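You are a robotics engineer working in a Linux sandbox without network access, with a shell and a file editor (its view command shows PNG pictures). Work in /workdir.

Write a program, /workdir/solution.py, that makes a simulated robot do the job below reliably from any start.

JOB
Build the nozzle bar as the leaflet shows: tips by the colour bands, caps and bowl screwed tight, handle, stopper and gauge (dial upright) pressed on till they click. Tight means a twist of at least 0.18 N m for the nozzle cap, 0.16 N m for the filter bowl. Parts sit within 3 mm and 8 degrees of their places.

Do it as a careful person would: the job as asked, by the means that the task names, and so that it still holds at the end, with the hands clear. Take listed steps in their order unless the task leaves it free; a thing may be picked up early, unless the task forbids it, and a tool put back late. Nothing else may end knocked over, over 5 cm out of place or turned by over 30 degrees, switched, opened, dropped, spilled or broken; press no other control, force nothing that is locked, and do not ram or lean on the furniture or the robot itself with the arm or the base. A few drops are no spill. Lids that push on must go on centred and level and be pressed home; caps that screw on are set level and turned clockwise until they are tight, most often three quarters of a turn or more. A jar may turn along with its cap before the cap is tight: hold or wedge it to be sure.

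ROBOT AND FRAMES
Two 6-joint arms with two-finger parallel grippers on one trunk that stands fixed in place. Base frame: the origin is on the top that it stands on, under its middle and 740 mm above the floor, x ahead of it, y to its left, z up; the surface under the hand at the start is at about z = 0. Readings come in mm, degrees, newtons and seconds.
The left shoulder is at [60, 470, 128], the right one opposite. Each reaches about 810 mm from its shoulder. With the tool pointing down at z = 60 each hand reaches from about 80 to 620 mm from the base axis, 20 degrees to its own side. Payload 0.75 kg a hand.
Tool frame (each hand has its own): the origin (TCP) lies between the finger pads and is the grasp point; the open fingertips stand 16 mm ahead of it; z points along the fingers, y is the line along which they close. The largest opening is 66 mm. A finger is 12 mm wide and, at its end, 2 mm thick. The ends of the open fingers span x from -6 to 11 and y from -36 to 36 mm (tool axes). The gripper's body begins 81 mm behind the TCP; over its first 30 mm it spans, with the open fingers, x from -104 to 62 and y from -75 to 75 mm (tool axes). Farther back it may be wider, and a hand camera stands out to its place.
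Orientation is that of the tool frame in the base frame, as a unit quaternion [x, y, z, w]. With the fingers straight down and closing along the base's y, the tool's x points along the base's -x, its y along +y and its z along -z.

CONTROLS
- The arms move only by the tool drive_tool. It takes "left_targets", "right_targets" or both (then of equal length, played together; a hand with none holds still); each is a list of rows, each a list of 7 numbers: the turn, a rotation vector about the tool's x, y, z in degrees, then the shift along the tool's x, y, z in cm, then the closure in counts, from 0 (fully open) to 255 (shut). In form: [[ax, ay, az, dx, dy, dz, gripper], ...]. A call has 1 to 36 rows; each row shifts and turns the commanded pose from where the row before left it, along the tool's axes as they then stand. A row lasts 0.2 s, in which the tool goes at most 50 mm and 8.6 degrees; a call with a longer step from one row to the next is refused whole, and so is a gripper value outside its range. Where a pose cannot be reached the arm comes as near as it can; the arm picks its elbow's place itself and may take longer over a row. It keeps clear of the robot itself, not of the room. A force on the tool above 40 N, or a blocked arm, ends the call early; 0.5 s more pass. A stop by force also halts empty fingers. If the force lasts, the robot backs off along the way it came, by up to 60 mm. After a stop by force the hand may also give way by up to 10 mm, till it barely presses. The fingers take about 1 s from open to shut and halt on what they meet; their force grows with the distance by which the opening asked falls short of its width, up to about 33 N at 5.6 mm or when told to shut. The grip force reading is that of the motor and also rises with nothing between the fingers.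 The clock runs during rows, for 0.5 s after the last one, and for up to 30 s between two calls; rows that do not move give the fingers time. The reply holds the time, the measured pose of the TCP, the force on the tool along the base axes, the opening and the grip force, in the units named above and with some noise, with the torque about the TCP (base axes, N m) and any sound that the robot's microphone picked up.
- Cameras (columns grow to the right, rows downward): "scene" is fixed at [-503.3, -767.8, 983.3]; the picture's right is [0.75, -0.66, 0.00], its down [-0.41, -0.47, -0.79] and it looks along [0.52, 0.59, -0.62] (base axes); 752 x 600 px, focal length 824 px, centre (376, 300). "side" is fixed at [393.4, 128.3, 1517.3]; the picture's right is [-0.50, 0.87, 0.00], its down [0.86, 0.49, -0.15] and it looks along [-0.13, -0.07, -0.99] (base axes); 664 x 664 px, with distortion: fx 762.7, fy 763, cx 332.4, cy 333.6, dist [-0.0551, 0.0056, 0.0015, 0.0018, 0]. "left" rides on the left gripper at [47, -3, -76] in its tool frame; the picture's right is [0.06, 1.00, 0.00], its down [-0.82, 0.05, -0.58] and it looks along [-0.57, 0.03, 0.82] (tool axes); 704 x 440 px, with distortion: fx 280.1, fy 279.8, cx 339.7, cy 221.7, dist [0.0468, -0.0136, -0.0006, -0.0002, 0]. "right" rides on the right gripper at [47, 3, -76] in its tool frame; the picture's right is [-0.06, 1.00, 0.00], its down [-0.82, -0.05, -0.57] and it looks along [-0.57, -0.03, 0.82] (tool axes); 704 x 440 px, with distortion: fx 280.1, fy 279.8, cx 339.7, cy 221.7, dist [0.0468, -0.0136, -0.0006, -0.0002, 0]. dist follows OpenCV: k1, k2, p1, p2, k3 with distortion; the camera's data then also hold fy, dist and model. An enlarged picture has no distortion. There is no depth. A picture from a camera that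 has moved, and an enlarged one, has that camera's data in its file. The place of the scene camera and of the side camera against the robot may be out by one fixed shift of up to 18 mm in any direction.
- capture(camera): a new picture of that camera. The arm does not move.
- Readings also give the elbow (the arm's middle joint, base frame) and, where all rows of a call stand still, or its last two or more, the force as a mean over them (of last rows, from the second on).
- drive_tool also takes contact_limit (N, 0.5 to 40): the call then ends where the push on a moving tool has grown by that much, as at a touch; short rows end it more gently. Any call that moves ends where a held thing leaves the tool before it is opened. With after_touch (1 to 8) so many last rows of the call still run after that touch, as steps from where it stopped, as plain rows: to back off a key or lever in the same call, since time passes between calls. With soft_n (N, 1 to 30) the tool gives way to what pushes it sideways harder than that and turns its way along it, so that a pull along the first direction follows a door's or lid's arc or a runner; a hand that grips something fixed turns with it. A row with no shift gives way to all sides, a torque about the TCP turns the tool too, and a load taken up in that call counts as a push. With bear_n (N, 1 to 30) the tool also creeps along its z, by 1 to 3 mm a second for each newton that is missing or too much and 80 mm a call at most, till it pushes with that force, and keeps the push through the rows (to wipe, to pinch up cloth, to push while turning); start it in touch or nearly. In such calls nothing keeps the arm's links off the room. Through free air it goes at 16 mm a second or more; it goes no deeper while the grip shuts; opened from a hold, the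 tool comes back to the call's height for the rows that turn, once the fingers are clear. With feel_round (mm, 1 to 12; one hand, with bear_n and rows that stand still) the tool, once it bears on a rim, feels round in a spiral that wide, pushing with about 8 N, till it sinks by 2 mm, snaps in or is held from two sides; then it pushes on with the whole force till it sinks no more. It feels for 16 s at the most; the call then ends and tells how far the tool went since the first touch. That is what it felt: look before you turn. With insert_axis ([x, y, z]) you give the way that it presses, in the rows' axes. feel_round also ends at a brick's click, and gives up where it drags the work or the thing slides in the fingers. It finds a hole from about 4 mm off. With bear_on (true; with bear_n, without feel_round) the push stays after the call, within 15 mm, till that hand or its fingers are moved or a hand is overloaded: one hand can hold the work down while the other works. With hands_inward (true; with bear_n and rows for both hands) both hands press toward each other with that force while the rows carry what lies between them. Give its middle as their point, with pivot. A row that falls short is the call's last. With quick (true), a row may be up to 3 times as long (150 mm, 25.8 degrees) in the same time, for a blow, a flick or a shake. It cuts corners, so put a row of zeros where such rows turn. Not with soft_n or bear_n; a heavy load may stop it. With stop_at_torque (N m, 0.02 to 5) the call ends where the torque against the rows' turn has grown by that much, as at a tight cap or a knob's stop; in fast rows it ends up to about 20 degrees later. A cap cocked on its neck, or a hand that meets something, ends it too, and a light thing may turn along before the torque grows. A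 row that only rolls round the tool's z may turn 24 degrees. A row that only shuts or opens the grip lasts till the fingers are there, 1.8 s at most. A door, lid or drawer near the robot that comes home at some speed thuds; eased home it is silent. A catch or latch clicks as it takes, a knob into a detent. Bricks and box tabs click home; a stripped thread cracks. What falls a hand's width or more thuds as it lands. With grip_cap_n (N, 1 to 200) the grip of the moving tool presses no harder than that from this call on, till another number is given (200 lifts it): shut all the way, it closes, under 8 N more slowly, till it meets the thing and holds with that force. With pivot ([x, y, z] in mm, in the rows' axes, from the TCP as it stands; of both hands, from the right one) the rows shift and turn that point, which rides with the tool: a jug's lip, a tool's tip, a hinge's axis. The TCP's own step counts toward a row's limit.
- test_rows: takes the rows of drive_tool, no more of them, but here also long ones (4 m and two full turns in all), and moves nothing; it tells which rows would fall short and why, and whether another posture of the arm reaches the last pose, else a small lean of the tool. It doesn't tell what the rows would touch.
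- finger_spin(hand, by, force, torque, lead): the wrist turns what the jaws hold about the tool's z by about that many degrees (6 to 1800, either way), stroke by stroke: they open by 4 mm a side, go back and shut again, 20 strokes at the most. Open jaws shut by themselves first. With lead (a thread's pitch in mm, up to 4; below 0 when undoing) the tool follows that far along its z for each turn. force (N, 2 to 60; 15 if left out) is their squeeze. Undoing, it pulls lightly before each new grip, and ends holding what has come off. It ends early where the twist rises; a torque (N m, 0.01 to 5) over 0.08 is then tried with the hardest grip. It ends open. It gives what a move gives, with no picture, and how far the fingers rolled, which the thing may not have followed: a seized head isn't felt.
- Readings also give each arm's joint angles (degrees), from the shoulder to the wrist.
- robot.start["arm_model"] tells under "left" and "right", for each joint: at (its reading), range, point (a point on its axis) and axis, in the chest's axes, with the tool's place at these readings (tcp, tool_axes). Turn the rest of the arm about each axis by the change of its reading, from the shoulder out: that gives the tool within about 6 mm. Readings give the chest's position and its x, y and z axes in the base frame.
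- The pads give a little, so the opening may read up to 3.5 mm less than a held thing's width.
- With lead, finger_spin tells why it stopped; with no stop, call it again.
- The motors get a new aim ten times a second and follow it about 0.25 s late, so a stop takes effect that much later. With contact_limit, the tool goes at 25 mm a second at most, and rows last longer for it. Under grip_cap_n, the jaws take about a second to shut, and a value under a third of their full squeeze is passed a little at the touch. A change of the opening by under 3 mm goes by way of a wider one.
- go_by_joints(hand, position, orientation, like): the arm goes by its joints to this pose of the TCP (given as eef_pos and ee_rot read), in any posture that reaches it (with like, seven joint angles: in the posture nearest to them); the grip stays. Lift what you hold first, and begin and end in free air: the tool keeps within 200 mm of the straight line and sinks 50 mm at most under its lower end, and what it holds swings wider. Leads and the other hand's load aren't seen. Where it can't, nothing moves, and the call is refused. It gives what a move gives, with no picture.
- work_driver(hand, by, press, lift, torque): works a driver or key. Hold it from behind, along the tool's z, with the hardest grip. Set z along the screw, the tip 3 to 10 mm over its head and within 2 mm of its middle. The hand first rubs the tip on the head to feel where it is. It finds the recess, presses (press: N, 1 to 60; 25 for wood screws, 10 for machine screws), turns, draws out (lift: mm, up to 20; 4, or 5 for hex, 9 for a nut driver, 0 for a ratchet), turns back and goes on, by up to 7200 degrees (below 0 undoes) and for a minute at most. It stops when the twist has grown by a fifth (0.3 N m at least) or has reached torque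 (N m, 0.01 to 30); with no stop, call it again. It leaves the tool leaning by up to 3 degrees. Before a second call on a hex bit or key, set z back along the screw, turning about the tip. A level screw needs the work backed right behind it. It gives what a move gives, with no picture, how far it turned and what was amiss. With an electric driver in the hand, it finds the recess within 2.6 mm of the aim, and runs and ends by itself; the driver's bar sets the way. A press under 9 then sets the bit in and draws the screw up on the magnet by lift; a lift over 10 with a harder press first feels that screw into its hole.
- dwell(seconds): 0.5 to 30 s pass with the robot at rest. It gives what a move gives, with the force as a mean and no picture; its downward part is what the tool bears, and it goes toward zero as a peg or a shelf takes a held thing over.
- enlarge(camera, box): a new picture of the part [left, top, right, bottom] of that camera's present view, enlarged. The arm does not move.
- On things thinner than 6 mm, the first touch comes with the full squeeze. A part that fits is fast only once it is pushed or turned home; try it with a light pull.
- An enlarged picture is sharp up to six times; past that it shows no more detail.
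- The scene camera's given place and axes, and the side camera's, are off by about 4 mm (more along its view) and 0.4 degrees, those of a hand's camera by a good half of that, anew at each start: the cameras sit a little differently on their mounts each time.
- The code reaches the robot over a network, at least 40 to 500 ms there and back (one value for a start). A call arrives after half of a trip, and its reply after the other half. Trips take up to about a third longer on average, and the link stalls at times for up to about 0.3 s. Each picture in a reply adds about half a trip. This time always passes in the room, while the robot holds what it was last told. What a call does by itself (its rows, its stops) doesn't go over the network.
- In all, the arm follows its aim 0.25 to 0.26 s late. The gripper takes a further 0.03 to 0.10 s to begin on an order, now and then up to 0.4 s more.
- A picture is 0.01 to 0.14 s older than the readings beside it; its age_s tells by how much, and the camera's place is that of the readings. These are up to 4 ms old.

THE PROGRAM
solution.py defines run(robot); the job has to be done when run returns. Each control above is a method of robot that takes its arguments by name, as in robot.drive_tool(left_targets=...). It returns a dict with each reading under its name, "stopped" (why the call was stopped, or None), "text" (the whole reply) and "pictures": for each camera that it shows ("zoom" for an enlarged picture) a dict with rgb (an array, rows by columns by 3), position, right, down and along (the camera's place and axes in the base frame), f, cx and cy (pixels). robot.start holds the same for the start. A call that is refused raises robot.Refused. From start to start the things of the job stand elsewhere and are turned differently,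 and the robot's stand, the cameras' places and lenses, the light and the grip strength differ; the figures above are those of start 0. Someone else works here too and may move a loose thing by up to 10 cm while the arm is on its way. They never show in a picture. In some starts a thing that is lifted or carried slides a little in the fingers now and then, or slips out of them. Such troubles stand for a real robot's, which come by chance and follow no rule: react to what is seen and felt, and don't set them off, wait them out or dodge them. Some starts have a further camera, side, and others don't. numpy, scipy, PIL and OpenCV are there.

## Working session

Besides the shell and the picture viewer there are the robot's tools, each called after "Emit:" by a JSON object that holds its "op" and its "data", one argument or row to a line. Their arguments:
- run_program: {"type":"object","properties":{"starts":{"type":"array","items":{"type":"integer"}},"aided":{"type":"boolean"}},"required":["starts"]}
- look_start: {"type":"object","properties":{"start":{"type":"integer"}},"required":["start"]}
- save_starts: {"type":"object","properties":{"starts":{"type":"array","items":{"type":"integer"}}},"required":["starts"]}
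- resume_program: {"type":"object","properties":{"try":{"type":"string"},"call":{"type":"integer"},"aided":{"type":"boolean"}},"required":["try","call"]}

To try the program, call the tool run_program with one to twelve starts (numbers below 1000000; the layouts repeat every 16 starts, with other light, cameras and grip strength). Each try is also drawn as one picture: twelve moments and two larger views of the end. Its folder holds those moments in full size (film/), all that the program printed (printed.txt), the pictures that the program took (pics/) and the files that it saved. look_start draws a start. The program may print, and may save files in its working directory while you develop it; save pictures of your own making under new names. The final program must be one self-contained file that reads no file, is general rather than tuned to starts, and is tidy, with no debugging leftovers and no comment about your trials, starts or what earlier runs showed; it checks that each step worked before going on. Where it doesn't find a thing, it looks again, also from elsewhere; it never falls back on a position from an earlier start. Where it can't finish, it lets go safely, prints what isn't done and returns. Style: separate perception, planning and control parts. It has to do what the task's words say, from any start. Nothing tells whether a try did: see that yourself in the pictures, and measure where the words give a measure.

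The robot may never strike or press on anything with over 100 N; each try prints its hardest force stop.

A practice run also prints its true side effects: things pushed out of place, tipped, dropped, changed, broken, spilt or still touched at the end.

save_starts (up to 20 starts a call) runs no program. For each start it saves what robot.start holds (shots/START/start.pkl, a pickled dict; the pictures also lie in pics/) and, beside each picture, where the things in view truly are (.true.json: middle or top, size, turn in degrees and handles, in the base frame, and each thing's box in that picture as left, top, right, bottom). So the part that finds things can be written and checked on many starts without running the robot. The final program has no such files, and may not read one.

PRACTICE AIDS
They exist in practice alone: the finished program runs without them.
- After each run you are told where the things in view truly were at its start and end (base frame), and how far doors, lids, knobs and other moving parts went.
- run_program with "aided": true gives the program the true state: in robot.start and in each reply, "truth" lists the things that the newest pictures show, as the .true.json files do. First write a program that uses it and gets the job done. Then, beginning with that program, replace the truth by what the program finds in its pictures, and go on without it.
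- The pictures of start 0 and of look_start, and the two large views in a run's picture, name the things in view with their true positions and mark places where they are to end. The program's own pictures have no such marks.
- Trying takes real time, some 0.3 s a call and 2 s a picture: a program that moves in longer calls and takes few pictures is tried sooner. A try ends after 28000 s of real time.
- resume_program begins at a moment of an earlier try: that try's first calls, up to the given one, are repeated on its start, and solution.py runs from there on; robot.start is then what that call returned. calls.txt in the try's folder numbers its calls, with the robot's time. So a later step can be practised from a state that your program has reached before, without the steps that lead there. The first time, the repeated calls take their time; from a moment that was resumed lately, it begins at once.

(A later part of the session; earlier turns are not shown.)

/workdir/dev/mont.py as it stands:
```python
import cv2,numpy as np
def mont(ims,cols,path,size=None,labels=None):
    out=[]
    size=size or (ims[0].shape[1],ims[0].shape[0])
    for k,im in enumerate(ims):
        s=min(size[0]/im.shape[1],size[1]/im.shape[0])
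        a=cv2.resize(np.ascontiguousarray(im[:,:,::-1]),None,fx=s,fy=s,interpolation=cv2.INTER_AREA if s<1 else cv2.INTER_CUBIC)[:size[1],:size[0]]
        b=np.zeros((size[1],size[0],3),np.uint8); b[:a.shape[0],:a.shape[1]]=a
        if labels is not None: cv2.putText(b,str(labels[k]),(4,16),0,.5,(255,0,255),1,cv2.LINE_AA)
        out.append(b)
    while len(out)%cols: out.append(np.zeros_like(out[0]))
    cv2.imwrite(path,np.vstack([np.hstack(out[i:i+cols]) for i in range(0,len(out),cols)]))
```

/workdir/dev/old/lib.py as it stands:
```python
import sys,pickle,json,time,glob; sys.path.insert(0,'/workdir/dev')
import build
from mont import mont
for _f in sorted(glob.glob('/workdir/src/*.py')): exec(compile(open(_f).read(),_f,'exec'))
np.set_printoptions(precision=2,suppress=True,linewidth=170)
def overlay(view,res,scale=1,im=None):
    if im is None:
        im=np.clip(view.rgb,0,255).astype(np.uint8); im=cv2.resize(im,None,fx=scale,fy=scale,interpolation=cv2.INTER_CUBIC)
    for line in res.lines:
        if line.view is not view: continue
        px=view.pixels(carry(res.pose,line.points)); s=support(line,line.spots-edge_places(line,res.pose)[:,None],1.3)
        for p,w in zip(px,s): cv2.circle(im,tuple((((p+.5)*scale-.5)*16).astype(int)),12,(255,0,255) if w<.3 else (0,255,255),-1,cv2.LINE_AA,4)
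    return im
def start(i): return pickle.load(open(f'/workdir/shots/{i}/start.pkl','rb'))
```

```bash
cd /workdir && cat src/78_turner* src/80_fitter* src/90_job*
```

```text
# ======================================================================================
# Control: screwing
# ======================================================================================

THREAD_PITCH = 2.0
TIGHT_TWIST, LEAST_TWIST = 0.28, 0.2  # N m beyond the wrist's friction: aimed at, and accepted if the pads slip
# Width times squeeze, in N mm, at which the pads slip before a thread is strained.
RUNNING_CLUTCH, TIGHTENING_CLUTCH = 640.0, 950.0


class Turner:
    """Turns a part on its thread in strokes between two rolls of the wrist, and counts the angle."""

    def __init__(self, arm, width, stroke, wound):
        self.arm, self.width, self.wound = arm, width, wound
        self.first, self.last = stroke
        self.drags, self.start = [0.09], (arm.tool, arm.roll, wound)

    def go_back(self, roll):
        """Rolls the open fingers back, and brings them to the height to which the part has sunk."""
        arm, (tool, first_roll, first_wound) = self.arm, self.start
        arm.roll_by(roll - arm.roll, self.width + 9, grip_cap_n=FULL_GRIP)
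        sunk = np.clip(THREAD_PITCH * (self.wound - first_wound) / (2 * np.pi), -6, 6)
        arm.settle(lifted(tool, -sunk) @ frame(R=rot(EZ * (arm.roll - first_roll))), sideways=2.5, upward=3.5)

    def turn(self, angle, **options):
        self.wound += self.arm.roll_by(angle, 0, THREAD_PITCH, **options)
        if self.arm.opening < self.width - 7:
            raise Setback("the fingers have lost the part")

    @property
    def twist(self):
        return self.arm.twist - np.median(self.drags)

    def undo(self):
        while self.wound > -np.pi:
            self.go_back(self.last)
            self.turn(self.first - self.last)
            if self.arm.reply["stopped"]:
                raise Setback("the part won't come undone")
        self.wound = 0

    def screw_on(self, most):
        """Runs the part on with a light grip and tightens it where it resists; tells whether it is tight."""
        for _ in range(int(most / (self.last - self.first)) + 1):
            self.go_back(self.first)
            self.turn(self.last - self.first, grip_cap_n=RUNNING_CLUTCH / self.width, stop_at_torque=0.1)
            if not self.arm.reply["stopped"] and self.twist < 0.12:
                self.drags.append(self.arm.twist)
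            elif self.tighten():
                return True
        return False

    def tighten(self):
        self.go_back(self.first)
        twists = []
        while len(twists) < 28 and self.arm.roll < self.last:
            self.turn(2.5 * DEG, grip_cap_n=TIGHTENING_CLUTCH / self.width)
            twists.append(self.twist)
            if len(twists) > 2 and np.mean(twists[-3:]) > TIGHT_TWIST:
                return True
            if len(twists) > 9 and np.mean(twists[-4:]) < 0.06:
                return False
        return np.mean(twists[-6:]) > LEAST_TWIST


# ======================================================================================
# Control: handling the parts
# ======================================================================================

@dataclass(eq=False)
class Step:
    """A part to go into a socket at y along the bar. The heights are those of its foot: where it
    meets the socket, where it comes to rest by itself and where it is home."""
    name: str
    kind: Kind
    y: float
    entry: float
    rest: float
    home: float
    finish: str = ""
    covers: "Step" = None
    part: Part = None
    done: bool = False
    last_seen: np.ndarray = None
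    tries: int = 0
    pressed: bool = False  # whether its part has been pressed since it was put on
    wound: float = 0.0  # the angle by which its part has been screwed on


class Fitter:
    def __init__(self, crew):
        self.crew, self.world, self.planner = crew, crew.world, crew.planner
        self.grasp = self.load = None

    @property
    def held(self):
        return Part(self.load.kind, self.grasp.arm.tool @ self.grasp.hold, dial_read=self.load.dial_read)

    # ----- picking up

    def approach(self, part, plan):
        """Looks at a part from above until the plan gives a grasp for what is seen, and goes over it."""
        seen_by = None
        for _ in range(4):
            grasp = plan(part)
            if grasp:
                arm, hover = grasp.arm, backed(grasp.tool(part.pose), 50)
                offset = change(arm.tool, hover)
                if arm is seen_by and np.linalg.norm(offset[:3]) < 25 and np.linalg.norm(offset[3:]) < 25 * DEG:
                    return part, grasp
                if tilt(hover) < 152 * DEG and not stands(part):
                    if seen_by:
                        self.crew.travel(arm, hover)
                        self.crew.calibrated_picture(arm)
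                        return part, grasp
                    arm, hover = self.planner.vantage(part.middle, 75)
            elif seen_by:
                break
            else:
                arm, hover = self.planner.vantage(part.middle, 75)
            if not arm:
                break
            self.crew.travel(arm, hover)
            arm.open_to(FULL_OPENING if not grasp else max(grasp.opening, 40))
            kind, seen_by = part.kind, arm
            part = self.look_again(arm, part)
            if not part or part.kind is not kind:
                raise Setback(f"the {kind.name} isn't where it was")
        self.world.forget(part)
        raise Setback(f"no way to grip the {part.kind.name}")

    def look_again(self, arm, part):
        view = self.crew.calibrated_picture(arm)
        if part in self.world.fitted:
            return part
        self.world.take_stock(view)
        near = [other for other in self.world.loose if other.kind.paint == part.kind.paint
                and np.linalg.norm(other.middle - part.middle) < 25]
        return self.crew.examine(arm, near[0] if near else part)

    def close_in(self, part, grasp):
        """From over a part, brings the open fingers round it and shuts them; tells where it is."""
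        arm, kind = grasp.arm, part.kind
        arm.open_to(grasp.opening)
        arm.glide(backed(grasp.tool(part.pose), 24), 14.0)
        pose = self.crew.pinpoint(arm, part)
        pose = upright(pose) if part in self.world.fitted else pose
        goal = grasp.tool(pose)
        arm.settle(backed(goal, 20), kind.pad, sideways=1.5, upward=5)
        if self.reach_down(arm, goal, kind.pad):
            arm.grip()
            if arm.opening > grasp.width + 2 and kind.deepest > 0:
                arm.open_to(grasp.opening)
                self.reach_down(arm, frame(2 * pose[:3, 2]) @ arm.tool, kind.pad)
                arm.grip()
            if grasp.width - 4.5 < arm.opening < grasp.width + 2:
                grasp.hold, grasp.score = between_fingers(inverse(arm.tool) @ pose, kind), 0
                return Part(kind, pose, dial_read=part.dial_read)
        self.planner.failures.append((arm, goal))
        arm.open_to(grasp.opening)
        raise Setback(f"the fingers haven't got the {kind.name} as they should")

    def reach_down(self, arm, goal, point):
        """Lowers the open fingers to a pose, or to the table if that is as low; tells whether they got there."""
        touch = arm.push + 4
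        for _ in range(2):
            if arm.miss(goal, point)[2] < -4 and arm.push < touch + 3:
                arm.follow(arm.line(goal), 8.0)
        if arm.miss(goal, point)[2] < -4:
            return False
        on_table = carry(goal, grid(PAD_XS, [0], [PAD_END]))[:, 2].min() < 1.5
        arm.settle(goal, point, sideways=0.8 if on_table else 1.3, upward=1.3, most_push=touch)
        for _ in range(3 * on_table):
            if arm.push < touch - 1:
                arm.shift(-1.5 * EZ, 1)
        return True

    def pick(self, part, step):
        step.last_seen = part.middle
        part, grasp = self.approach(part, lambda part: self.planner.choose_grasp(part, step))
        gripped = self.close_in(part, grasp)
        self.world.forget(part)
        self.grasp, self.load, step.part = grasp, gripped, None
        grasp.arm.glide(lifted(grasp.arm.tool, 40), 12.0)
        self.check_grip()
        self.see_load(grasp.arm.close_up([self.held.middle]))

    @property
    def has_load(self):
        return bool(self.load) and self.grasp.arm.opening > self.grasp.width - 7

    def check_grip(self):
        if not self.has_load:
            raise Setback(f"the {self.load.kind.name} has slipped from the fingers")

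    def see_load(self, view):
        """Measures how the part sits in the fingers; it may have slid or pivoted."""
        grasp, held, others = self.grasp, self.held, self.world.solids()
        axes = grasp.arm.tool @ frame(held.kind.pad)

        def pivoted(pivot, shift, turn):
            guess = axes @ frame(R=rot(EY * pivot * DEG)) @ inverse(axes) @ held.pose
            return fit(view, held.kind.solids, guess, spread_at(guess, axes, shift, turn), others, slack=held.kind.slack)

        found = pivoted(0, (1, 0.5, 1.2), (0.7, 1.2, 3))
        pivots = (0,) if found.score > max(0.85 * grasp.score, 0.18) else (0, -13, 13, -26, 26)
        loose = max((pivoted(pivot, (3, 0.7, 5), (1.5, 10, 10)) for pivot in pivots), key=lambda option: option.score)
        found = loose if loose.score > 1.15 * found.score + 0.03 else found
        self.load.pose, grasp.score = found.pose, max(grasp.score, found.score)
        read_dial(view, self.load)
        grasp.hold = inverse(grasp.arm.tool) @ self.load.pose

    # ----- putting down

    def carry_to(self, pose):
        self.crew.travel(self.grasp.arm, self.grasp.tool(pose), Part(self.load.kind, self.grasp.hold))
        self.check_grip()

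    def release(self):
        """Opens the fingers and backs off; tells where the part was let go."""
        arm, part = self.grasp.arm, self.held
        self.grasp = self.load = None
        arm.open_to(arm.opening + 11)
        self.back_off(arm)
        return part

    def back_off(self, arm):
        arm.glide(backed(arm.tool, 38), 12.0)

    def set_down(self, pose):
        """Looks whether a spot on the table is free, and if so puts the held part there."""
        arm, kind = self.grasp.arm, self.load.kind
        self.carry_to(lifted(pose, 66))
        view = arm.picture()
        self.see_load(arm.close_up([self.held.middle]))
        view.riders += placed(kind.solids, inverse(arm.mount) @ self.grasp.hold)
        self.world.take_stock(view)
        if not self.planner.has_room(self.grasp, kind, pose):
            return False
        arm.settle(self.grasp.tool(lifted(pose, 6)), self.grasp.hold[:3, 3], sideways=3, upward=3)
        arm.glide(self.grasp.tool(lifted(pose, -3.5)), 3.0)
        self.check_grip()
        self.release()
        self.world.loose.append(Part(kind, pose))
        return True

    def sight_socket(self, step):
        """Measures the held part and the bar in one picture; tells the bar's pose."""
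        arm = self.grasp.arm
        view = arm.close_up([self.held.middle, carry(self.world.bar, (0, step.y, step.entry - 15))])
        self.see_load(view)
        found = self.world.fit_bar(view, arm.uncertainty(self.world.bar), self.held.solids)
        if found.score < 0.12:
            raise Setback("the socket can't be made out")
        return found.pose

    def insert(self, step, pose):
        """Aims the held part at its socket by sight and lowers it in; tells whether it went in."""
        arm = self.grasp.arm
        turn = (inverse(self.world.bar) @ pose)[:3, :3]

        def goal(height):
            return self.grasp.tool(bar @ frame((0, step.y, height), turn))

        def foot():
            return (inverse(bar) @ self.held.pose)[2, 3]

        def lower(height):
            arm.follow(arm.line(frame(bar[:3, 2] * (height - foot())) @ arm.tool), 4.0)
            self.check_grip()

        def lower_past(height, rim):
            lower(height)
            if foot() > rim and lean(self.grasp.hold) < 26 * DEG:
                arm.feel_in(-bar[:3, 2])
                lower(height)
            return foot() < rim

        self.carry_to(lifted(pose, step.entry + 18 - step.rest))
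        for _ in range(2):
            bar = self.sight_socket(step)
            if not within_range(arm.angles_for(goal(step.entry + 4)), -4 * DEG):
                return False
            arm.settle(goal(step.entry + 4), self.grasp.hold[:3, 3], sideways=0.6, upward=2.5)
        self.check_grip()
        if lower_past(step.entry - 8, step.entry - 3.2):
            lower_past(step.rest - 2, step.rest + 3 if step.finish == "screw" else np.inf)
            bar = self.sight_socket(step)
            axis = inverse(bar) @ self.held.pose
            offset = carry(axis, (0, 0, step.entry - foot()))[:2] - (0, step.y)
            if foot() < 0.45 * step.entry + 0.55 * step.rest and np.linalg.norm(offset) < 3.5:
                return True
        arm.follow(arm.line(lifted(arm.tool, step.entry + 14 - foot())), 8.0)
        return False

    def press(self, arm):
        """Pushes down till something clicks or the force is high, and eases off."""
        pushed = 0
        while not arm.latched and arm.push < 30 and pushed < 50:
            if arm.shift(-4 * EZ, 2):
                return
            pushed += 4
        while pushed > 0 and arm.push > 9:
            way = min(0.5 * arm.push, pushed)
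            arm.shift(way * EZ, 3)
            pushed -= way

    def deliver(self, step, socket=True):
        """Takes the held part to its socket, or to where it can be gripped better."""
        arm = self.grasp.arm
        for _ in range(4):
            placing = self.planner.choose_placing(self.grasp, step, self.load.turn_known, socket)
            arm.latched = False
            if not placing:
                break
            if not placing.in_socket:
                if self.set_down(placing.pose):
                    return
            elif self.insert(step, placing.pose):
                step.pressed = (step.finish == "press" and is_turned_right(self.held, self.world.bar)
                                and lean(self.grasp.hold) < 15 * DEG)
                if step.pressed:
                    self.press(arm)
                self.inspect(arm, step, self.release())
                if step.finish != "screw":
                    step.done = self.is_home(step) and (arm.latched or not step.finish)
                return
        raise Setback(f"the {step.kind.name} doesn't go in")

    def inspect(self, arm, step, part):
        """Sees how a part that was let go sits in its socket, and notes that."""
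        world, kind = self.world, step.kind
        world.forget(step.part)
        step.part, step.last_seen = None, part.middle
        view = arm.close_up([part.middle])
        bar = world.fit_bar(view, arm.uncertainty(world.bar), part.solids).pose
        view.camera = world.bar @ inverse(bar) @ view.camera
        pose = world.bar @ inverse(bar) @ part.pose
        seated = world.bar @ frame((0, step.y, step.rest), rot(EZ * heading((inverse(world.bar) @ pose)[:3, 0])))
        found = max((fit(view, kind.solids, guess, spread_at(guess, guess @ frame((0, 0, step.entry - step.rest)),
                                                             (0.7, 0.7, 3), (turn, turn, 5)), world.solids(), slack=kind.slack)
                     for guess, turn in ((seated, 1), (pose, 3))), key=lambda option: option.score)
        if found.score < 0.12:
            raise Setback(f"the {kind.name} isn't in its socket")
        step.part = Part(kind, found.pose)
        read_dial(view, step.part)
        world.fitted.append(step.part)

    def revisit(self, step, part):
        """Looks whether a part is in its step's socket, and notes what is seen."""
        arm, tool = self.planner.vantage(carry(self.world.bar, (0, step.y, step.rest + step.kind.height)), 45)
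        if arm:
            self.crew.travel(arm, tool)
            arm.open_to(FULL_OPENING)
            step.done = False
            self.inspect(arm, step, part)
            step.done = not step.finish and self.is_home(step)

    def is_home(self, step):
        pose = inverse(self.world.bar) @ step.part.pose
        return pose[2, 3] < step.home + 2.5 and tilt(pose) < 6 * DEG

    # ----- making fast

    def grip_seated(self, step, deeper=0):
        def plan(part):
            grasps = self.planner.grasps(part, self.planner.obstacles(part), PITCHES[:4], deeper)
            return min(grasps, key=lambda grasp: grasp.cost + lean(grasp.hold) / DEG, default=None)

        step.part.pose = upright(step.part.pose)
        part, grasp = self.approach(step.part, plan)
        return self.close_in(part, grasp), grasp

    def screw(self, step):
        """Screws a part on till it is tight; what an earlier try has wound on is undone first."""
        part, grasp = self.grip_seated(step, deeper=4.5)
        arm, due = grasp.arm, (step.rest - step.home) / THREAD_PITCH * 2 * np.pi
        stroke = self.planner.stroke(arm, step.part, min(grasp.width + 9, FULL_OPENING))
        if stroke[1] - stroke[0] < 30 * DEG:
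            self.planner.failures.append((arm, arm.tool))
            raise Setback(f"no room to turn the {step.kind.name}")
        turner = Turner(arm, grasp.width, stroke, step.wound)
        try:
            if step.wound:
                turner.undo()
            tight = turner.screw_on(1.5 * due)
        finally:
            step.wound = turner.wound
            arm.open_to(grasp.opening)
        self.back_off(arm)
        self.inspect(arm, step, Part(part.kind, lifted(part.pose, step.home - part.pose[2, 3])))
        step.done = tight and step.wound > 0.6 * due and self.is_home(step)
        if not step.done:
            raise Setback(f"the {step.kind.name} isn't tight and home yet")

    def press_home(self, step):
        part, grasp = self.grip_seated(step)
        arm = grasp.arm
        self.grasp, self.load, step.pressed, arm.latched = grasp, part, True, False
        self.press(arm)
        self.inspect(arm, step, self.release())
        step.done = arm.latched and self.is_home(step)
        if not step.done:
            raise Setback(f"the {step.kind.name} hasn't clicked")


# ======================================================================================
# The job
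# ======================================================================================

MOST_TRIES = 21


def job_steps(bands):
    """The leaflet's steps in their order."""
    necks = list(enumerate(NECK_YS, 1))
    strainers = [Step(f"strainer {n}", STRAINER, y, NECK_TOP, 54, 54) for n, y in necks]
    tips = [Step(f"{band} tip {n}", TIPS[band], y, 86, 80, 80, covers=under)
            for (n, y), band, under in zip(necks, bands, strainers)]
    caps = [Step(f"nozzle cap {n}", CAP, y, 105, 74, 68, "screw", under) for (n, y), under in zip(necks, tips)]
    screen = Step("filter screen", SCREEN, FILTER_Y, FILTER_TOP, 56, 56)
    return [strainers, tips, caps, [screen], [Step("filter bowl", BOWL, FILTER_Y, 114, 63.5, 58, "screw", screen)],
            [Step("valve handle", HANDLE, STEM_Y, STEM_TOP, 67, 65, "press")],
            [Step("stopper", STOPPER, STOPPER_Y, PORT_TOP, 56, 54.5, "press")],
            [Step("pressure gauge", GAUGE, GAUGE_Y, PORT_TOP, 56, 54.5, "press")]]


class Job:
    def __init__(self, robot):
        self.crew = Crew(robot)
        self.crew.survey()
        self.world, self.fitter = self.crew.world, Fitter(self.crew)
        self.stages = job_steps(self.world.bands)
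        self.steps = list(itertools.chain(*self.stages))

    def stock(self, kind):
        return [part for part in self.world.loose if part.kind is kind]

    def all_found(self):
        wanted = [step.kind for step in self.steps if not step.part]
        return all(len(self.stock(kind)) >= wanted.count(kind) for kind in wanted)

    def next_step(self):
        for stage in self.stages:
            due = [step for step in stage if not step.done and step.tries < MOST_TRIES
                   and (not step.covers or step.covers.done)]
            if due:
                return due[0]
        return None

    def part_for(self, step):
        """Of the parts that would do, the one that leaves the shortest ways for all like steps."""
        for thorough in (False, True):
            if not self.stock(step.kind):
                self.crew.search(lambda: self.stock(step.kind), step.last_seen, thorough)
        parts = self.stock(step.kind)
        if not parts:
            step.tries += MOST_TRIES // 3
            self.world.mirages.clear()
            raise Setback(f"no {step.kind.name} is to be found")
        steps = [step] + [other for other in self.steps if other.kind is step.kind and not other.part and other is not step]
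        costs = np.array([[way_cost(self.crew.arms, part.middle, carry(self.world.bar, (0, other.y, 0)))
                           + DETOUR_COST * (not stands(part)) for part in parts] for other in steps])
        costs[0] -= 1000
        return parts[linear_sum_assignment(costs)[1][0]]

    def advance(self, step):
        fitter = self.fitter
        if step.part and step.finish == "screw":
            fitter.screw(step)
        elif step.part and step.finish == "press" and not step.pressed and is_turned_right(step.part, self.world.bar):
            fitter.press_home(step)
        else:
            fitter.pick(step.part or self.part_for(step), step)
            fitter.deliver(step)

    def recover(self, step):
        """Puts down what is still held, frees the hands, and looks where a part was lost."""
        fitter, lost = self.fitter, None
        for _ in range(2):
            if fitter.has_load:
                with contextlib.suppress(Setback):
                    fitter.deliver(step, socket=False)
        with contextlib.suppress(Setback):
            if fitter.load:
                lost = fitter.held
                step.last_seen = lost.middle
                fitter.release()
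        for arm in self.crew.arms:
            with contextlib.suppress(Setback):
                if arm.tool[2, 3] < 130:
                    arm.open_to(max(arm.opening + 9, 30))
                    fitter.back_off(arm)
        if step.last_seen is not None and not step.part:
            for other in self.exposed_near(step.last_seen):
                with contextlib.suppress(Setback):
                    if other.part or other is step and lost:
                        fitter.revisit(other, other.part or lost)
            with contextlib.suppress(Setback):
                self.crew.look_at(step.last_seen * (1, 1, 0), 170)

    def exposed_near(self, point):
        """The steps near a point whose parts would be neither fast nor covered."""
        return [step for step in self.steps if not (step.finish and step.done)
                and not any(other.covers is step and other.part for other in self.steps)
                and np.linalg.norm((carry(self.world.bar, (0, step.y, 0)) - point)[:2]) < 45]

    def work(self):
        while step := self.next_step():
            step.tries += 1
            try:
                self.advance(step)
            except Setback as setback:
                print(f"{step.name}: {setback}")
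                self.recover(step)
        for arm in self.crew.arms:
            with contextlib.suppress(Setback):
                self.crew.park(arm)


def run(robot):
    try:
        job = Job(robot)
    except Setback as setback:
        print(f"Nothing is done: {setback}")
        return
    job.crew.search(job.all_found)
    job.work()
    undone = [step.name for step in job.steps if not step.done]
    print("Not done: " + ", ".join(undone) if undone else "The nozzle bar is built.")
```

```bash
cd /workdir && cat dev/x_log.py dev/spy.py dev/lib.py dev/x_only.py dev/build.py dev/ed.py dev/lg.py; ls runs | tail -30
```

```text
import pickle, sys, time, json, io, os, inspect as _inspect
np.set_printoptions(precision=1, suppress=True, linewidth=190)
DEV = type('D', (), dict(spy=None, base=0, n=0, depth=0, job=None, images=True))
def log(*a): print('[%d %.0f]' % (DEV.base + DEV.spy.calls, DEV.spy.clock) + ' ' * DEV.depth, *a) if DEV.spy else print(*a)
def show(T): return '%s t%.1f y%.1f' % (T[:3, 3], tilt(T) / DEG, heading(T[:3, 0]) / DEG)
def overlay(view, res, scale=1, im=None):
    if im is None:
        im = np.clip(view.rgb, 0, 255).astype(np.uint8); im = cv2.resize(im, None, fx=scale, fy=scale, interpolation=cv2.INTER_CUBIC)
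    line = res.outline
    if line:
        px = view.pixels(carry(res.pose, line.points)); s = line.support(line.gaps(res.pose), 1.3)
        for p, w in zip(px, s): cv2.circle(im, tuple((((p + .5) * scale - .5) * 16).astype(int)), 12, (255, 0, 255) if w < .3 else (0, 255, 255), -1, cv2.LINE_AA, 4)
    return im
def _shared():
    d = {'K' + k.name: k for k in KINDS}
    for n, s in (('RACK', RACK), ('ROBOT', ROBOT), ('LEAF', LEAFLET), ('BR', BRACKETS), *[('S' + k.name, k.solids) for k in KINDS]):
        d.update({n + str(i): x for i, x in enumerate(s)})
    return d
class _P(pickle.Pickler):
    def persistent_id(s, o):
        if isinstance(o, (Kind, Lathe, Block)): return s.ids.get(id(o))
        if type(o).__name__ == 'Spy' or type(o).__name__ == 'FakeRobot': return 'robot'
        if isinstance(o, np.ndarray) and o.ndim == 3 and o.size > 200000:
            k = 1 if o.dtype == np.uint8 else 1.2
            return ('im', k, cv2.imencode('.png', np.clip(o / k + (k > 1) * .5, 0, 255).astype(np.uint8))[1].tobytes())
        if isinstance(o, type) and o.__name__ in globals() and globals()[o.__name__] is o and o.__module__ == __name__: return 'class:' + o.__name__
class _U(pickle.Unpickler):
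    def persistent_load(s, p):
        if isinstance(p, tuple):
            im = cv2.imdecode(np.frombuffer(p[2], np.uint8), -1); return im if p[1] == 1 else im.astype(np.float32) * np.float32(p[1])
        if p == 'robot': return DEV.spy
        if p.startswith('class:'): return globals()[p[6:]]
        return _shared()[p]
def dump(o, path):
    with open(path, 'wb') as f: p = _P(f); p.ids = {id(v): k for k, v in _shared().items()}; p.dump(o)
def load(path):
    with open(path, 'rb') as f: return _U(f).load()
def _tag(): return '%04d' % (DEV.base + DEV.spy.calls)
def _brief(x):
    if isinstance(x, Part): return '%s@%s' % (x.kind.name, show(x.pose))
    if isinstance(x, Step): return x.name
    if isinstance(x, Arm): return x.hand
    if isinstance(x, Grasp): return 'G(%s lean%.0f w%.0f o%.0f c%.1f)' % (x.arm.hand, lean(x.hold) / DEG, x.width, x.opening, x.cost)
    if isinstance(x, Placing): return 'P(%s %s c%.1f)' % (x.in_socket, show(x.pose), x.cost)
    if isinstance(x, np.ndarray) and x.shape == (4, 4): return show(x)
    if isinstance(x, (tuple, list)) and len(x) < 5: return '(' + ', '.join(map(_brief, x)) + ')'
    if isinstance(x, (float, np.floating)): return '%.2f' % x
    if isinstance(x, (np.ndarray, int, str, bool, np.bool_)) or x is None: return str(x)
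    return type(x).__name__
def traced(cls, *names, after=None):
    for name in names:
        if not hasattr(cls, name): continue
        def wrap_(f=getattr(cls, name), name=name):
            def g(s, *a, **k):
                if not after: log(name, *map(_brief, a))
                DEV.depth += 1; c = time.process_time()
                try: r = f(s, *a, **k)
                finally: DEV.depth -= 1
                c = time.process_time() - c
                if after: log(name, *after(s, a, r), '(%.1fs)' % c if c > 1 else '')
                elif r is not None: log(' =>', name, _brief(r))
                return r
            return g
        setattr(cls, name, wrap_())
_fit = fit
def fit(view, solids, guess, covariance, others=(), **k):
    r = _fit(view, solids, guess, covariance, others, **k)
    names = [f.f_code.co_name for f in _frames()]
    names = [n for n in names if n not in ('<genexpr>', '<listcomp>', 'g', 'refit', 'fit_bar', '<lambda>')]
    if DEV.spy and names[0] != 'recognise':
        DEV.n += 1; name = '%s_%03d_%s' % (_tag(), DEV.n % 1000, names[0])
        log('fit', name[5:], 'score %.2f n %d' % (r.score, r.count), 'chg', change(guess, r.pose) / np.r_[1, 1, 1, DEG, DEG, DEG])
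        im = overlay(view, r); cv2.putText(im, '%s %.2f' % (name, r.score), (4, 16), 0, .5, (255, 0, 0), 1, cv2.LINE_AA)
        cv2.imwrite('o%s.jpg' % name, im[:, :, ::-1], [1, 85])
        dump((view, solids, guess, covariance, list(others), k), 'f%s.pkl' % name)
    return r
def _frames():
    f = sys._getframe(2)
    while f: yield f; f = f.f_back
def draw_parts(view, parts):
    im = np.clip(view.rgb, 0, 255).astype(np.uint8)
    for p in parts:
        if view.holds(view.pixels(p.middle)) and view.local(p.middle)[2] > 20:
            px = view.pixels(carry(p.pose, p.kind.corners)); cv2.polylines(im, [(cv2.convexHull(px.astype(np.float32)) * 16).astype(np.int32)], True, (255, 0, 255), 1, cv2.LINE_AA, 4)
            cv2.putText(im, '%s %.0f' % (p.kind.name.replace('nozzle ', '').replace('filter ', '')[:8], tilt(p.pose) / DEG), tuple(int(v) for v in px.max(0)), 0, .35, (0, 0, 0), 1, cv2.LINE_AA)
    return im
_take = World.take_stock
def take_stock(s, view, *a):
    if not DEV.spy: return _take(s, view, *a)
    DEV.n += 1; name = '%s_%03d_stock' % (_tag(), DEV.n % 1000); dump((s, view), 'f%s.pkl' % name); old = list(s.loose); c = time.process_time()
    _take(s, view, *a)
    new = [p for p in s.loose if p not in old]; lost = [p for p in old if p not in s.loose and not any(np.linalg.norm(p.middle - q.middle) < 12 and q.kind is p.kind for q in new)]
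    fresh = [q for q in new if not any(np.linalg.norm(p.middle - q.middle) < 12 and q.kind is p.kind for p in old)]
    log('stock', name[5:8], '%.1fs' % (time.process_time() - c), len(s.loose), 'new', [_brief(p) for p in fresh], 'lost', [_brief(p) for p in lost])
    im = draw_parts(view, s.loose); cv2.putText(im, name, (4, 16), 0, .5, (255, 0, 0), 1, cv2.LINE_AA); cv2.imwrite('o%s.jpg' % name, im[:, :, ::-1], [1, 85])
World.take_stock = take_stock
_examine = Crew.examine
_close_up = Arm.close_up
def close_up(s, *a, **k):
    DEV.view = _close_up(s, *a, **k); return DEV.view
Arm.close_up = close_up
def examine(s, arm, part, *a):
    r = _examine(s, arm, part, *a)
    DEV.n += 1; name = '%s_%03d_examine' % (_tag(), DEV.n % 1000); dump((s.world, DEV.view, part, r), 'f%s.pkl' % name)
    im = draw_parts(DEV.view, [r] if r else []); cv2.putText(im, name, (4, 16), 0, .5, (255, 0, 0), 1, cv2.LINE_AA); cv2.imwrite('o%s.jpg' % name, im[:, :, ::-1], [1, 85])
    log('examine', name[5:8], _brief(r), 'moved', r and r.middle - part.middle, r and r.dial_read or '')
    return r
Crew.examine = examine
def _state(s, a, r): return 'F', s.read('contact_force'), 'z %.1f open %.1f' % (s.tool[2, 3], s.opening), 'LATCHED'*s.latched, s.reply.get('stopped') or '', '' if r is None else _brief(r)
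traced(Crew, 'survey', 'first_sight', 'look_at', 'move')
traced(Fitter, 'approach', 'close_in', 'pick', 'set_down', 'insert', 'press', 'inspect', 'screw', 'press_home', 'release', 'put_away', 'unscrew', 'lower')
traced(Planner, 'choose_grasp', 'choose_placing', after=lambda s, a, r: [_brief(r)])
traced(Arm, 'grip', 'shift', 'feel_in', 'spin', after=_state)
traced(Arm, 'settle', after=lambda s, a, r: ['miss', s.miss(a[0], a[1] if len(a) > 1 else (0, 0, 0)), 'F', s.read('contact_force')])
traced(Arm, 'calibrate', after=lambda s, a, r: [s.hand, 'base', show(s.base), 'off', s.offsets / DEG])
traced(Arm, 'find_mount', after=lambda s, a, r: [s.hand, s.mount[:3, 3]])
traced(Job, 'recover')
_advance = Job.advance
def advance(s, step):
    dump(s, 'ck%s.pkl' % _tag()); log('==== ADVANCE', step.name, 'try', step.tries)
    if DEV.stop and DEV.stop(s, step): raise SystemExit
    _advance(s, step)
DEV.stop = None
Job.advance = advance
_run = run
def run(robot):
    DEV.spy = robot
    try:
        if robot.start.get('time_s', 0) > 0.5:
            path = open('/workdir/dev/resume.txt').read().strip(); DEV.base = int(path[-8:-4]); job = load(path)
            for arm in job.crew.arms: arm.note(robot.start)
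            job.work()
            print('undone', [s.name for s in job.steps if not s.done])
        else: _run(robot)
    except SystemExit: pass
    lines = [l.strip() for l in open('log.txt') if not l.startswith(('[', ' '))]
    return ' | '.join(lines)[-900:]
traced(Fitter, 'revisit')
traced(Fitter, 'reach_down', after=lambda s, a, r: [r, 'miss', a[0].miss(a[1], a[2]), 'F', a[0].read('contact_force')])
traced(Fitter, 'see_load', after=lambda s, a, r: ['hold', show(s.grasp.hold)])
traced(Turner, 'undo')
def _turned(s, a, r): return 'wound %.0f' % (s.wound / DEG), 'twist %.2f' % s.arm.twist, 'F', s.arm.read('contact_force'), s.arm.tool[:3, 3], 'open %.1f' % s.arm.opening, (s.arm.reply['stopped'] or '')[:40]
_turn = Turner.turn
def turn(s, angle, **k):
    _turn(s, angle, **k)
    if abs(angle) > 5 * DEG: log('turn %.0f' % (angle / DEG), *_turned(s, 0, 0))
    else: DEV.tw.append(round(float(s.arm.twist), 2))
Turner.turn = turn; DEV.tw = []
def _tw(s, a, r):
    tw, DEV.tw = DEV.tw, []; return r, 'drag %.2f' % np.median(s.drags), tw, *_turned(s, a, r)
traced(Turner, 'tighten', after=_tw)
import time,sys,os,collections,traceback
class Spy:
    def __init__(s,robot): s.__dict__.update(robot=robot,start=robot.start,Refused=robot.Refused,calls=0,spent=collections.defaultdict(lambda:[0,0.,0.]),clock=robot.start.get('time_s',0))
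    def __getattr__(s,name):
        if name.startswith('__'): raise AttributeError(name)
        def call(**kw):
            t=time.time(); s.calls+=1; r=getattr(s.robot,name)(**kw); e=s.spent[name]; e[0]+=1; e[1]+=time.time()-t
            if 'time_s' in r: e[2]+=r['time_s']-s.clock; s.clock=r['time_s']
            for l in r.get('text','').splitlines():
                if l.strip() and not l.startswith(('left_','right_','time_s','chest','taken','left joints allow','right joints allow')): print('[%d %.0f] SAID %s: %s'%(s.calls+getattr(s,'base',0) if 'base' in s.__dict__ else s.calls,s.clock,name,l[:160]))
            return r
        return call
def run(mod,robot):
    out=sys.stdout; sys.stdout=open('log.txt','w',buffering=1); s=Spy(robot); t=time.time(); c=time.process_time(); tail=''
    try: tail=mod.run(s) or ''
    except Exception: tail=traceback.format_exc(limit=-3); traceback.print_exc(file=sys.stdout)
    sys.stdout=out
    print(time.strftime('%H:%M:%S',time.gmtime(t)),'real %.0f cpu %.0f'%(time.time()-t,time.process_time()-c),{k:'%d %.0fs sim %.0f'%tuple(v) for k,v in s.spent.items()},tail)
import sys,pickle,json,time,glob,os; sys.path.insert(0,'/workdir/dev')
import build
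from mont import mont
for _f in sorted(glob.glob('/workdir/src/*.py')): exec(compile(open(_f).read(),_f,'exec'))
_log=open('/workdir/dev/x_log.py').read()
exec(compile(_log[:_log.index('def _tag')],'/workdir/dev/x_log.py','exec'))
exec(_log[_log.index('def _brief'):_log.index('def traced')]); exec(_log[_log.index('def draw_parts'):_log.index('_take =')])
np.set_printoptions(precision=2,suppress=True,linewidth=170)
def start(i): return pickle.load(open(f'/workdir/shots/{i}/start.pkl','rb'))
class FakeRobot:
    def __init__(s,i): s.start=start(i)
NAMES={'strainer':STRAINER,'blue nozzle tip':TIPS['blue'],'yellow nozzle tip':TIPS['yellow'],'filter screen':SCREEN,'nozzle cap':CAP,'filter bowl':BOWL,'valve handle':HANDLE,'pressure gauge':GAUGE,'drain stopper':STOPPER}
def true_things(i): return json.load(open(f'/workdir/shots/{i%16}/pics/000_scene.true.json'))['things']
BARS=[(370,95),(420,45),(420,-55),(420,45),(420,45),(370,-5),(420,-5),(370,95),(370,-5),(370,95),(420,95),(420,-55),(420,45),(320,45),(270,-5),(370,-5)]
def true_bar(i): return frame((*BARS[i%16],0))
brief=_brief

_steps = job_steps
def job_steps(bands):
    s = _steps(bands); return [[s[0][2]], [s[1][2]], [s[2][2]], s[3], s[4]]
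_follow = Arm.follow
def follow(s, path, stride=35., **k):
    r = _follow(s, path, stride, **k)
    log('   follow %.0f miss' % stride, s.miss(s.pose(path[-1]), (0, 0, 0)), 'q', (path[-1] - s.angles) / DEG * 10, 'F', s.read('contact_force'), r or '')
    return r
Arm.follow = follow
import glob,sys
def source():
    return ''.join(open(f).read() for f in sorted(glob.glob('/workdir/src/*.py')))
SHIM='''import sys
sys.path.insert(0, "/workdir/dev")
import built, spy


def run(robot):
    spy.run(built, robot)
'''
if __name__=='__main__':
    s=source()
    for extra in sys.argv[1:]: s+='\n\n'+open(extra).read()
    compile(s,'solution.py','exec')
    if sys.argv[1:]: open('/workdir/dev/built.py','w').write(s); s=SHIM
    open('/workdir/solution.py','w').write(s)
def sub(p,a,b,n=1):
    import glob
    p=glob.glob('/workdir/src/'+p+'*')[0]; s=open(p).read(); assert a in s,(p,a); open(p,'w').write(s.replace(a,b,n))
def between(p,a,b,new):
    import glob
    p=glob.glob('/workdir/src/'+p+'*')[0]; s=open(p).read(); i=s.index(a); j=s.index(b,i+1) if b else len(s); open(p,'w').write(s[:i]+new+s[j:])
import sys,glob,re
# lg.py run from to [-a]
run=glob.glob(f'/workdir/runs/{sys.argv[1]}*')[0]; a,b=int(sys.argv[2]),int(sys.argv[3]); n=0; last=''
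for l in open(run+'/log.txt'):
    m=re.match(r'\[(\d+) ',l)
    if m: n=int(m.group(1))
    if not a<=n<=b: continue
    l=re.sub(r' +',' ',l.strip()).replace('[ ','[').replace(' ]',']').replace('nozzle ','').replace('filter ','').replace('pressure ','').replace('valve ','')
    if '-a' not in sys.argv and (re.search(r'\] (approach|=> approach|pick|close_in|release$|inspect|insert|=> look_at|calibrate|=> insert True)',l) or 'new [] lost []' in l or 'calibrated_picture' in l or ('see_load' in l and 'see_load' in last) or re.search(r'move \w+ \[290',l)): last=''; continue
    last=l; print(l[:190])
016_start11
016_start12
016_start13
016_start14
016_start5
016_start6
017_start0
017_start5
018_start0
019_start5
020_start5
021_start0
021_start1
021_start3
021_start5
022_start1
022_start20
023_start32
023_start33
023_start37
023_start38
023_start41
023_start43
023_start45
023_start46
024_start46
025_start48
025_start49
025_start51
025_start52
```

```bash
cd /workdir && cat dev/sheet.py dev/t_exam.py dev/t_rack.py dev/t_rec.py; ls runs/023_start41 | head -20; df -h /workdir | tail -1
```

```text
import sys,glob,cv2,os
sys.path.insert(0,'/workdir/dev')
from mont import mont
# sheet.py run cols pattern-or-numbers...
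run=glob.glob(f'/workdir/runs/{sys.argv[1]}*')[0]; cols=int(sys.argv[2]); fs=[]
for p in sys.argv[3:]:
    fs+=sorted(glob.glob(f'{run}/o*_{int(p):03d}_*.jpg' if p.isdigit() else f'{run}/o*{p}*.jpg'))
w=min(704,2000//cols)
mont([cv2.imread(f)[:,:,::-1] for f in fs],cols,'/workdir/pics/s.png',(w,int(w*440/704)))
print(len(fs))
from lib import *
# re-run examine on all logged close-ups, compare with what was found then
for pat in sys.argv[1:]:
  for f in sorted(glob.glob(f'../runs/{pat}/f*_examine.pkl')):
    try: w,view,part,r=load(f)
    except Exception as e: print(f,e); continue
    w.loose=[p for p in w.loose if p is not r and p is not part]
    if part.kind is STOPPER and w.in_pocket(part): continue
    t=time.time(); n=recognise(view,view.pixels(part.middle),[k for k in KINDS if k.paint==part.kind.paint],w.solids(),w.rack,True); t=time.time()-t
    same=(n is None and r is None) or (n and r and n.kind is r.kind and np.linalg.norm(n.middle-r.middle)<1.5 and angle_between(n.pose[:3,2],r.pose[:3,2])<8*DEG)
    if not same or t>2: print(f[8:],brief(part),'| old',brief(r),'| new',brief(n),'%.1fs'%t)
from lib import *
for d in sorted(glob.glob('../runs/02[123]_*')):
    cks=sorted(glob.glob(d+'/ck*.pkl'))
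    if not cks: continue
    try: j=load(cks[0])
    except Exception as e: print(d,e); continue
    w=j.world
    print(d[8:],'bar',show(w.bar),'rack in bar',show(inverse(w.bar)@w.rack),'leaf',show(inverse(w.bar)@w.leaflet))
from lib import *
import lib
_refit=refit
def dbg(view,part,others,shift=2.5):
    r=_refit(view,part,others,shift); p=Part(part.kind,r.pose); pa=Patch(view,p.middle,2*HANDLE.reach+8,others)
    print('    try',brief(part),'->',show(r.pose),'score %.2f n %d'%(r.score,r.count),'gain %.0f share %.2f'%pa.gain(p),'spill %.2f'%pa.spill(p)); return r
lib.refit=dbg
for f in sys.argv[1:]:
    w,view,part,r=load(glob.glob(f'../runs/{f}*.pkl')[0])
    print(f,brief(part),brief(r))
    w.loose=[p for p in w.loose if np.linalg.norm(p.middle-part.middle)>25]
    t=time.time(); found=recognise(view,view.pixels(part.middle),[k for k in KINDS if k.paint==part.kind.paint],w.solids(),w.rack,True); print('  rec',brief(found),time.time()-t)
calls.txt
ck0043.pkl
ck0066.pkl
ck0099.pkl
ck0127.pkl
ck0164.pkl
ck0181.pkl
ck0208.pkl
ck0235.pkl
ck0261.pkl
ck0290.pkl
ck0315.pkl
ck0355.pkl
ck0377.pkl
ck0416.pkl
ck0445.pkl
ck0485.pkl
ck0510.pkl
ck0553.pkl
ck0586.pkl
/dev/vda        252G  6.8G   75G   9% /
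```

```bash
cd /workdir/dev && python3 t_rec.py '023_start38/f1031_506_ex' && python3 sheet.py '023*38' 3 504 505 506 && python3 lg.py '023*38' 1015 1060 | head -50
```

```text
023_start38/f1031_506_ex stopper@[262.13 -52.35   8.87] t89.2 y-179.9 None
    try stopper@[389.04 -60.65   9.5 ] t90.0 y67.5 -> [389.25 -62.92   6.7 ] t89.0 y68.1 score 0.08 n 36 gain 17 share 0.43 spill 0.33
    try stopper@[372.47 -63.2    9.26] t89.0 y68.1 -> [372.06 -61.8    8.56] t89.2 y67.0 score 0.08 n 35 gain 13 share 0.34 spill 0.36
    try stopper@[384.5  -57.61   9.5 ] t90.0 y45.0 -> [384.21 -58.47   5.06] t83.1 y47.0 score 0.14 n 41 gain 16 share 0.44 spill 0.37
    try stopper@[366.18 -58.87   7.82] t83.1 y47.0 -> [365.23 -59.34   1.65] t81.5 y46.8 score 0.35 n 17 gain 9 share 0.25 spill 0.28
    try stopper@[399.76 -60.65   9.5 ] t90.0 y112.5 -> [400.09 -59.94  10.95] t89.4 y113.2 score 0.07 n 33 gain 13 share 0.27 spill 0.34
    try stopper@[411.69 -59.64   9.35] t89.4 y113.2 -> [412.11 -60.84   9.89] t89.5 y114.0 score 0.12 n 36 gain 18 share 0.31 spill 0.31
    try stopper@[394.4  -61.71   9.5 ] t90.0 y90.0 -> [394.31 -61.04   9.47] t89.9 y89.7 score 0.03 n 8 gain 19 share 0.38 spill 0.41
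    try stopper@[394.25 -61.04   9.48] t89.9 y89.7 -> [394.26 -60.89   9.43] t89.8 y89.6 score 0.04 n 8 gain 18 share 0.38 spill 0.40
    try stopper@[405.71 -49.69   9.5 ] t90.0 y135.0 -> [405.6  -49.89  10.52] t88.8 y134.1 score 0.05 n 27 gain 11 share 0.24 spill 0.34
    try stopper@[415.03 -49.4    9.21] t88.8 y134.1 -> [414.55 -50.39   8.62] t86.9 y132.5 score 0.06 n 29 gain 13 share 0.27 spill 0.36
    try stopper@[405.71 -29.9    9.5 ] t90.0 y-135.0 -> [405.68 -31.28  11.22] t89.0 y-133.3 score 0.04 n 44 gain 14 share 0.28 spill 0.36
    try stopper@[420.16 -30.62   9.25] t89.0 y-133.3 -> [421.6  -29.47  14.34] t88.9 y-135.0 score 0.23 n 61 gain 21 share 0.36 spill 0.35
    try stopper@[401.17 -26.86   9.5 ] t90.0 y-112.5 -> [401.44 -27.13  11.06] t88.6 y-112.6 score 0.04 n 34 gain 15 share 0.29 spill 0.31
    try stopper@[415.37 -26.42   9.16] t88.6 y-112.6 -> [416.09 -29.04  15.19] t93.6 y67.9 score 0.23 n 51 gain 20 share 0.32 spill 0.39
    try stopper@[385.91 -29.9    9.5 ] t90.0 y-45.0 -> [385.49 -30.89   6.62] t89.6 y-45.1 score 0.10 n 37 gain 15 share 0.42 spill 0.27
    try stopper@[367.25 -31.77   9.4 ] t89.6 y-45.1 -> [367.34 -31.51   9.05] t90.1 y132.2 score 0.13 n 41 gain 14 share 0.41 spill 0.34
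    try stopper@[395.81 -25.8    9.5 ] t90.0 y-90.0 -> [395.78 -25.6    9.46] t89.9 y-89.8 score 0.01 n 14 gain 16 share 0.34 spill 0.41
    try stopper@[395.66 -25.6    9.48] t89.9 y-89.8 -> [395.66 -25.77   9.47] t89.9 y-89.8 score 0.00 n 9 gain 16 share 0.34 spill 0.41
  rec stopper@[421.6  -29.47  14.34] t88.9 y-135.0 0.6893730163574219
3
[1015 1762] fit 492_see_load score 0.26 n 250 chg [-0. 0. 0. 0.2 0. -0.2]
[1015 1762] fit 494_sight_socket score 0.43 n 136 chg [-0.9 -1.4 0.8 -0.2 0. -0.1]
[1017 1765] settle miss [-0. 0.2 -0.] F [-0.1 -0.7 1.5]
[1018 1765] fit 495_see_load score 0.27 n 249 chg [-0. -0. -0.1 -0.1 0. 0.]
[1018 1765] fit 497_sight_socket score 0.39 n 176 chg [-0.9 -1.5 0.2 -0.2 0.1 -0.2]
[1018 1765] settle miss [0.2 0.1 -0.5] F [-0.1 -0.7 1.5]
[1021 1770] fit 498_see_load score 0.23 n 249 chg [-0. 0. 0.1 0. -0. -0.1]
[1021 1770] fit 500_sight_socket score 0.36 n 213 chg [-1.3 -1.5 0.7 -0.3 0.1 -0.2]
[1021 1770] press left
[1022 1772] shift F [1.3 0.2 6.] z 84.3 open 20.7 heard: snap
[1023 1774] shift F [0.7 0.5 1.7] z 84.3 open 20.7 heard: snap
[1023 1774] => press True
[1025 1777] => release handle@[415. 168.6 63.2] t0.5 y1.1
[1026 1777] fit 501_inspect score 0.45 n 229 chg [-1.1 -0.8 0.3 -0.2 0.2 -0.1]
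[1026 1777] fit 502_inspect score 0.39 n 217 chg [-0. -0.1 -3.2 0.2 0. 0.1]
[1026 1777] fit 503_inspect score 0.39 n 210 chg [-0.1 0.6 -0. 0.7 0.5 0.2]
[1026 1777] ==== ADVANCE stopper try 1
[1026 1777] choose_grasp G(right lean37 w19 o34 c6.3) (1.5s)
[1027 1784] move right [193.3 -53.8 48.3] t128.0 y-178.8 None
[1031 1790] examine 506 None moved None
stopper: the stopper isn't where it was
[1031 1790] recover stopper
[1033 1795] look_at [248.1 -52.6 0.] 170
[1033 1795] move right [236.9 -33.1 170.] t180.0 y120.0 None
[1036 1801] stock 508 0.5s 4 new ['stopper@[261.7 -56.2 9.4] t92.5 y1.3'] lost []
[1036 1801] ==== ADVANCE stopper try 2
[1036 1801] choose_grasp G(right lean41 w19 o34 c5.9) (1.6s)
[1036 1801] move right [192.9 -59. 47.6] t128.0 y-177.7 None
[1039 1810] stock 510 0.7s 5 new ['stopper@[295.3 -53.8 6.] t0.0 y1.3'] lost []
[1040 1810] examine 511 None moved None
stopper: the stopper isn't where it was
[1040 1810] recover stopper
[1042 1815] look_at [247.7 -56.8 0.] 170
[1042 1815] move right [236.4 -37.3 170.] t180.0 y120.0 None
[1045 1821] stock 513 0.5s 3 new [] lost ['stopper@[295.3 -53.8 6.] t0.0 y1.3']
[1045 1821] ==== ADVANCE stopper try 3
[1045 1821] choose_grasp None
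[1045 1821] move right [-0.9 -96. 75.2] t150.0 y-152.3 None
[1048 1828] examine 516 None moved None
stopper: the stopper isn't where it was
[1048 1828] recover stopper
[1049 1831] look_at [-9.9 -59.9 0.] 170
[1049 1831] move right [-20.2 -114. 162.4] t165.0 y-150.6 None
[1051 1833] ==== ADVANCE stopper try 4
[1051 1833] look_at [130. -200. 0.] 200 None
[1051 1833] move right [100. -200. 200.] t180.0 y180.0 None
[1053 1837] look_at [130. 200. 0.] 200 None
[1054 1841] move left [115. 226. 200.] t180.0 y120.0 None
[1057 1846] look_at [330. -200. 0.] 200 None
[1058 1851] move right [304. -215. 200.] t180.0 y-150.0 None
```

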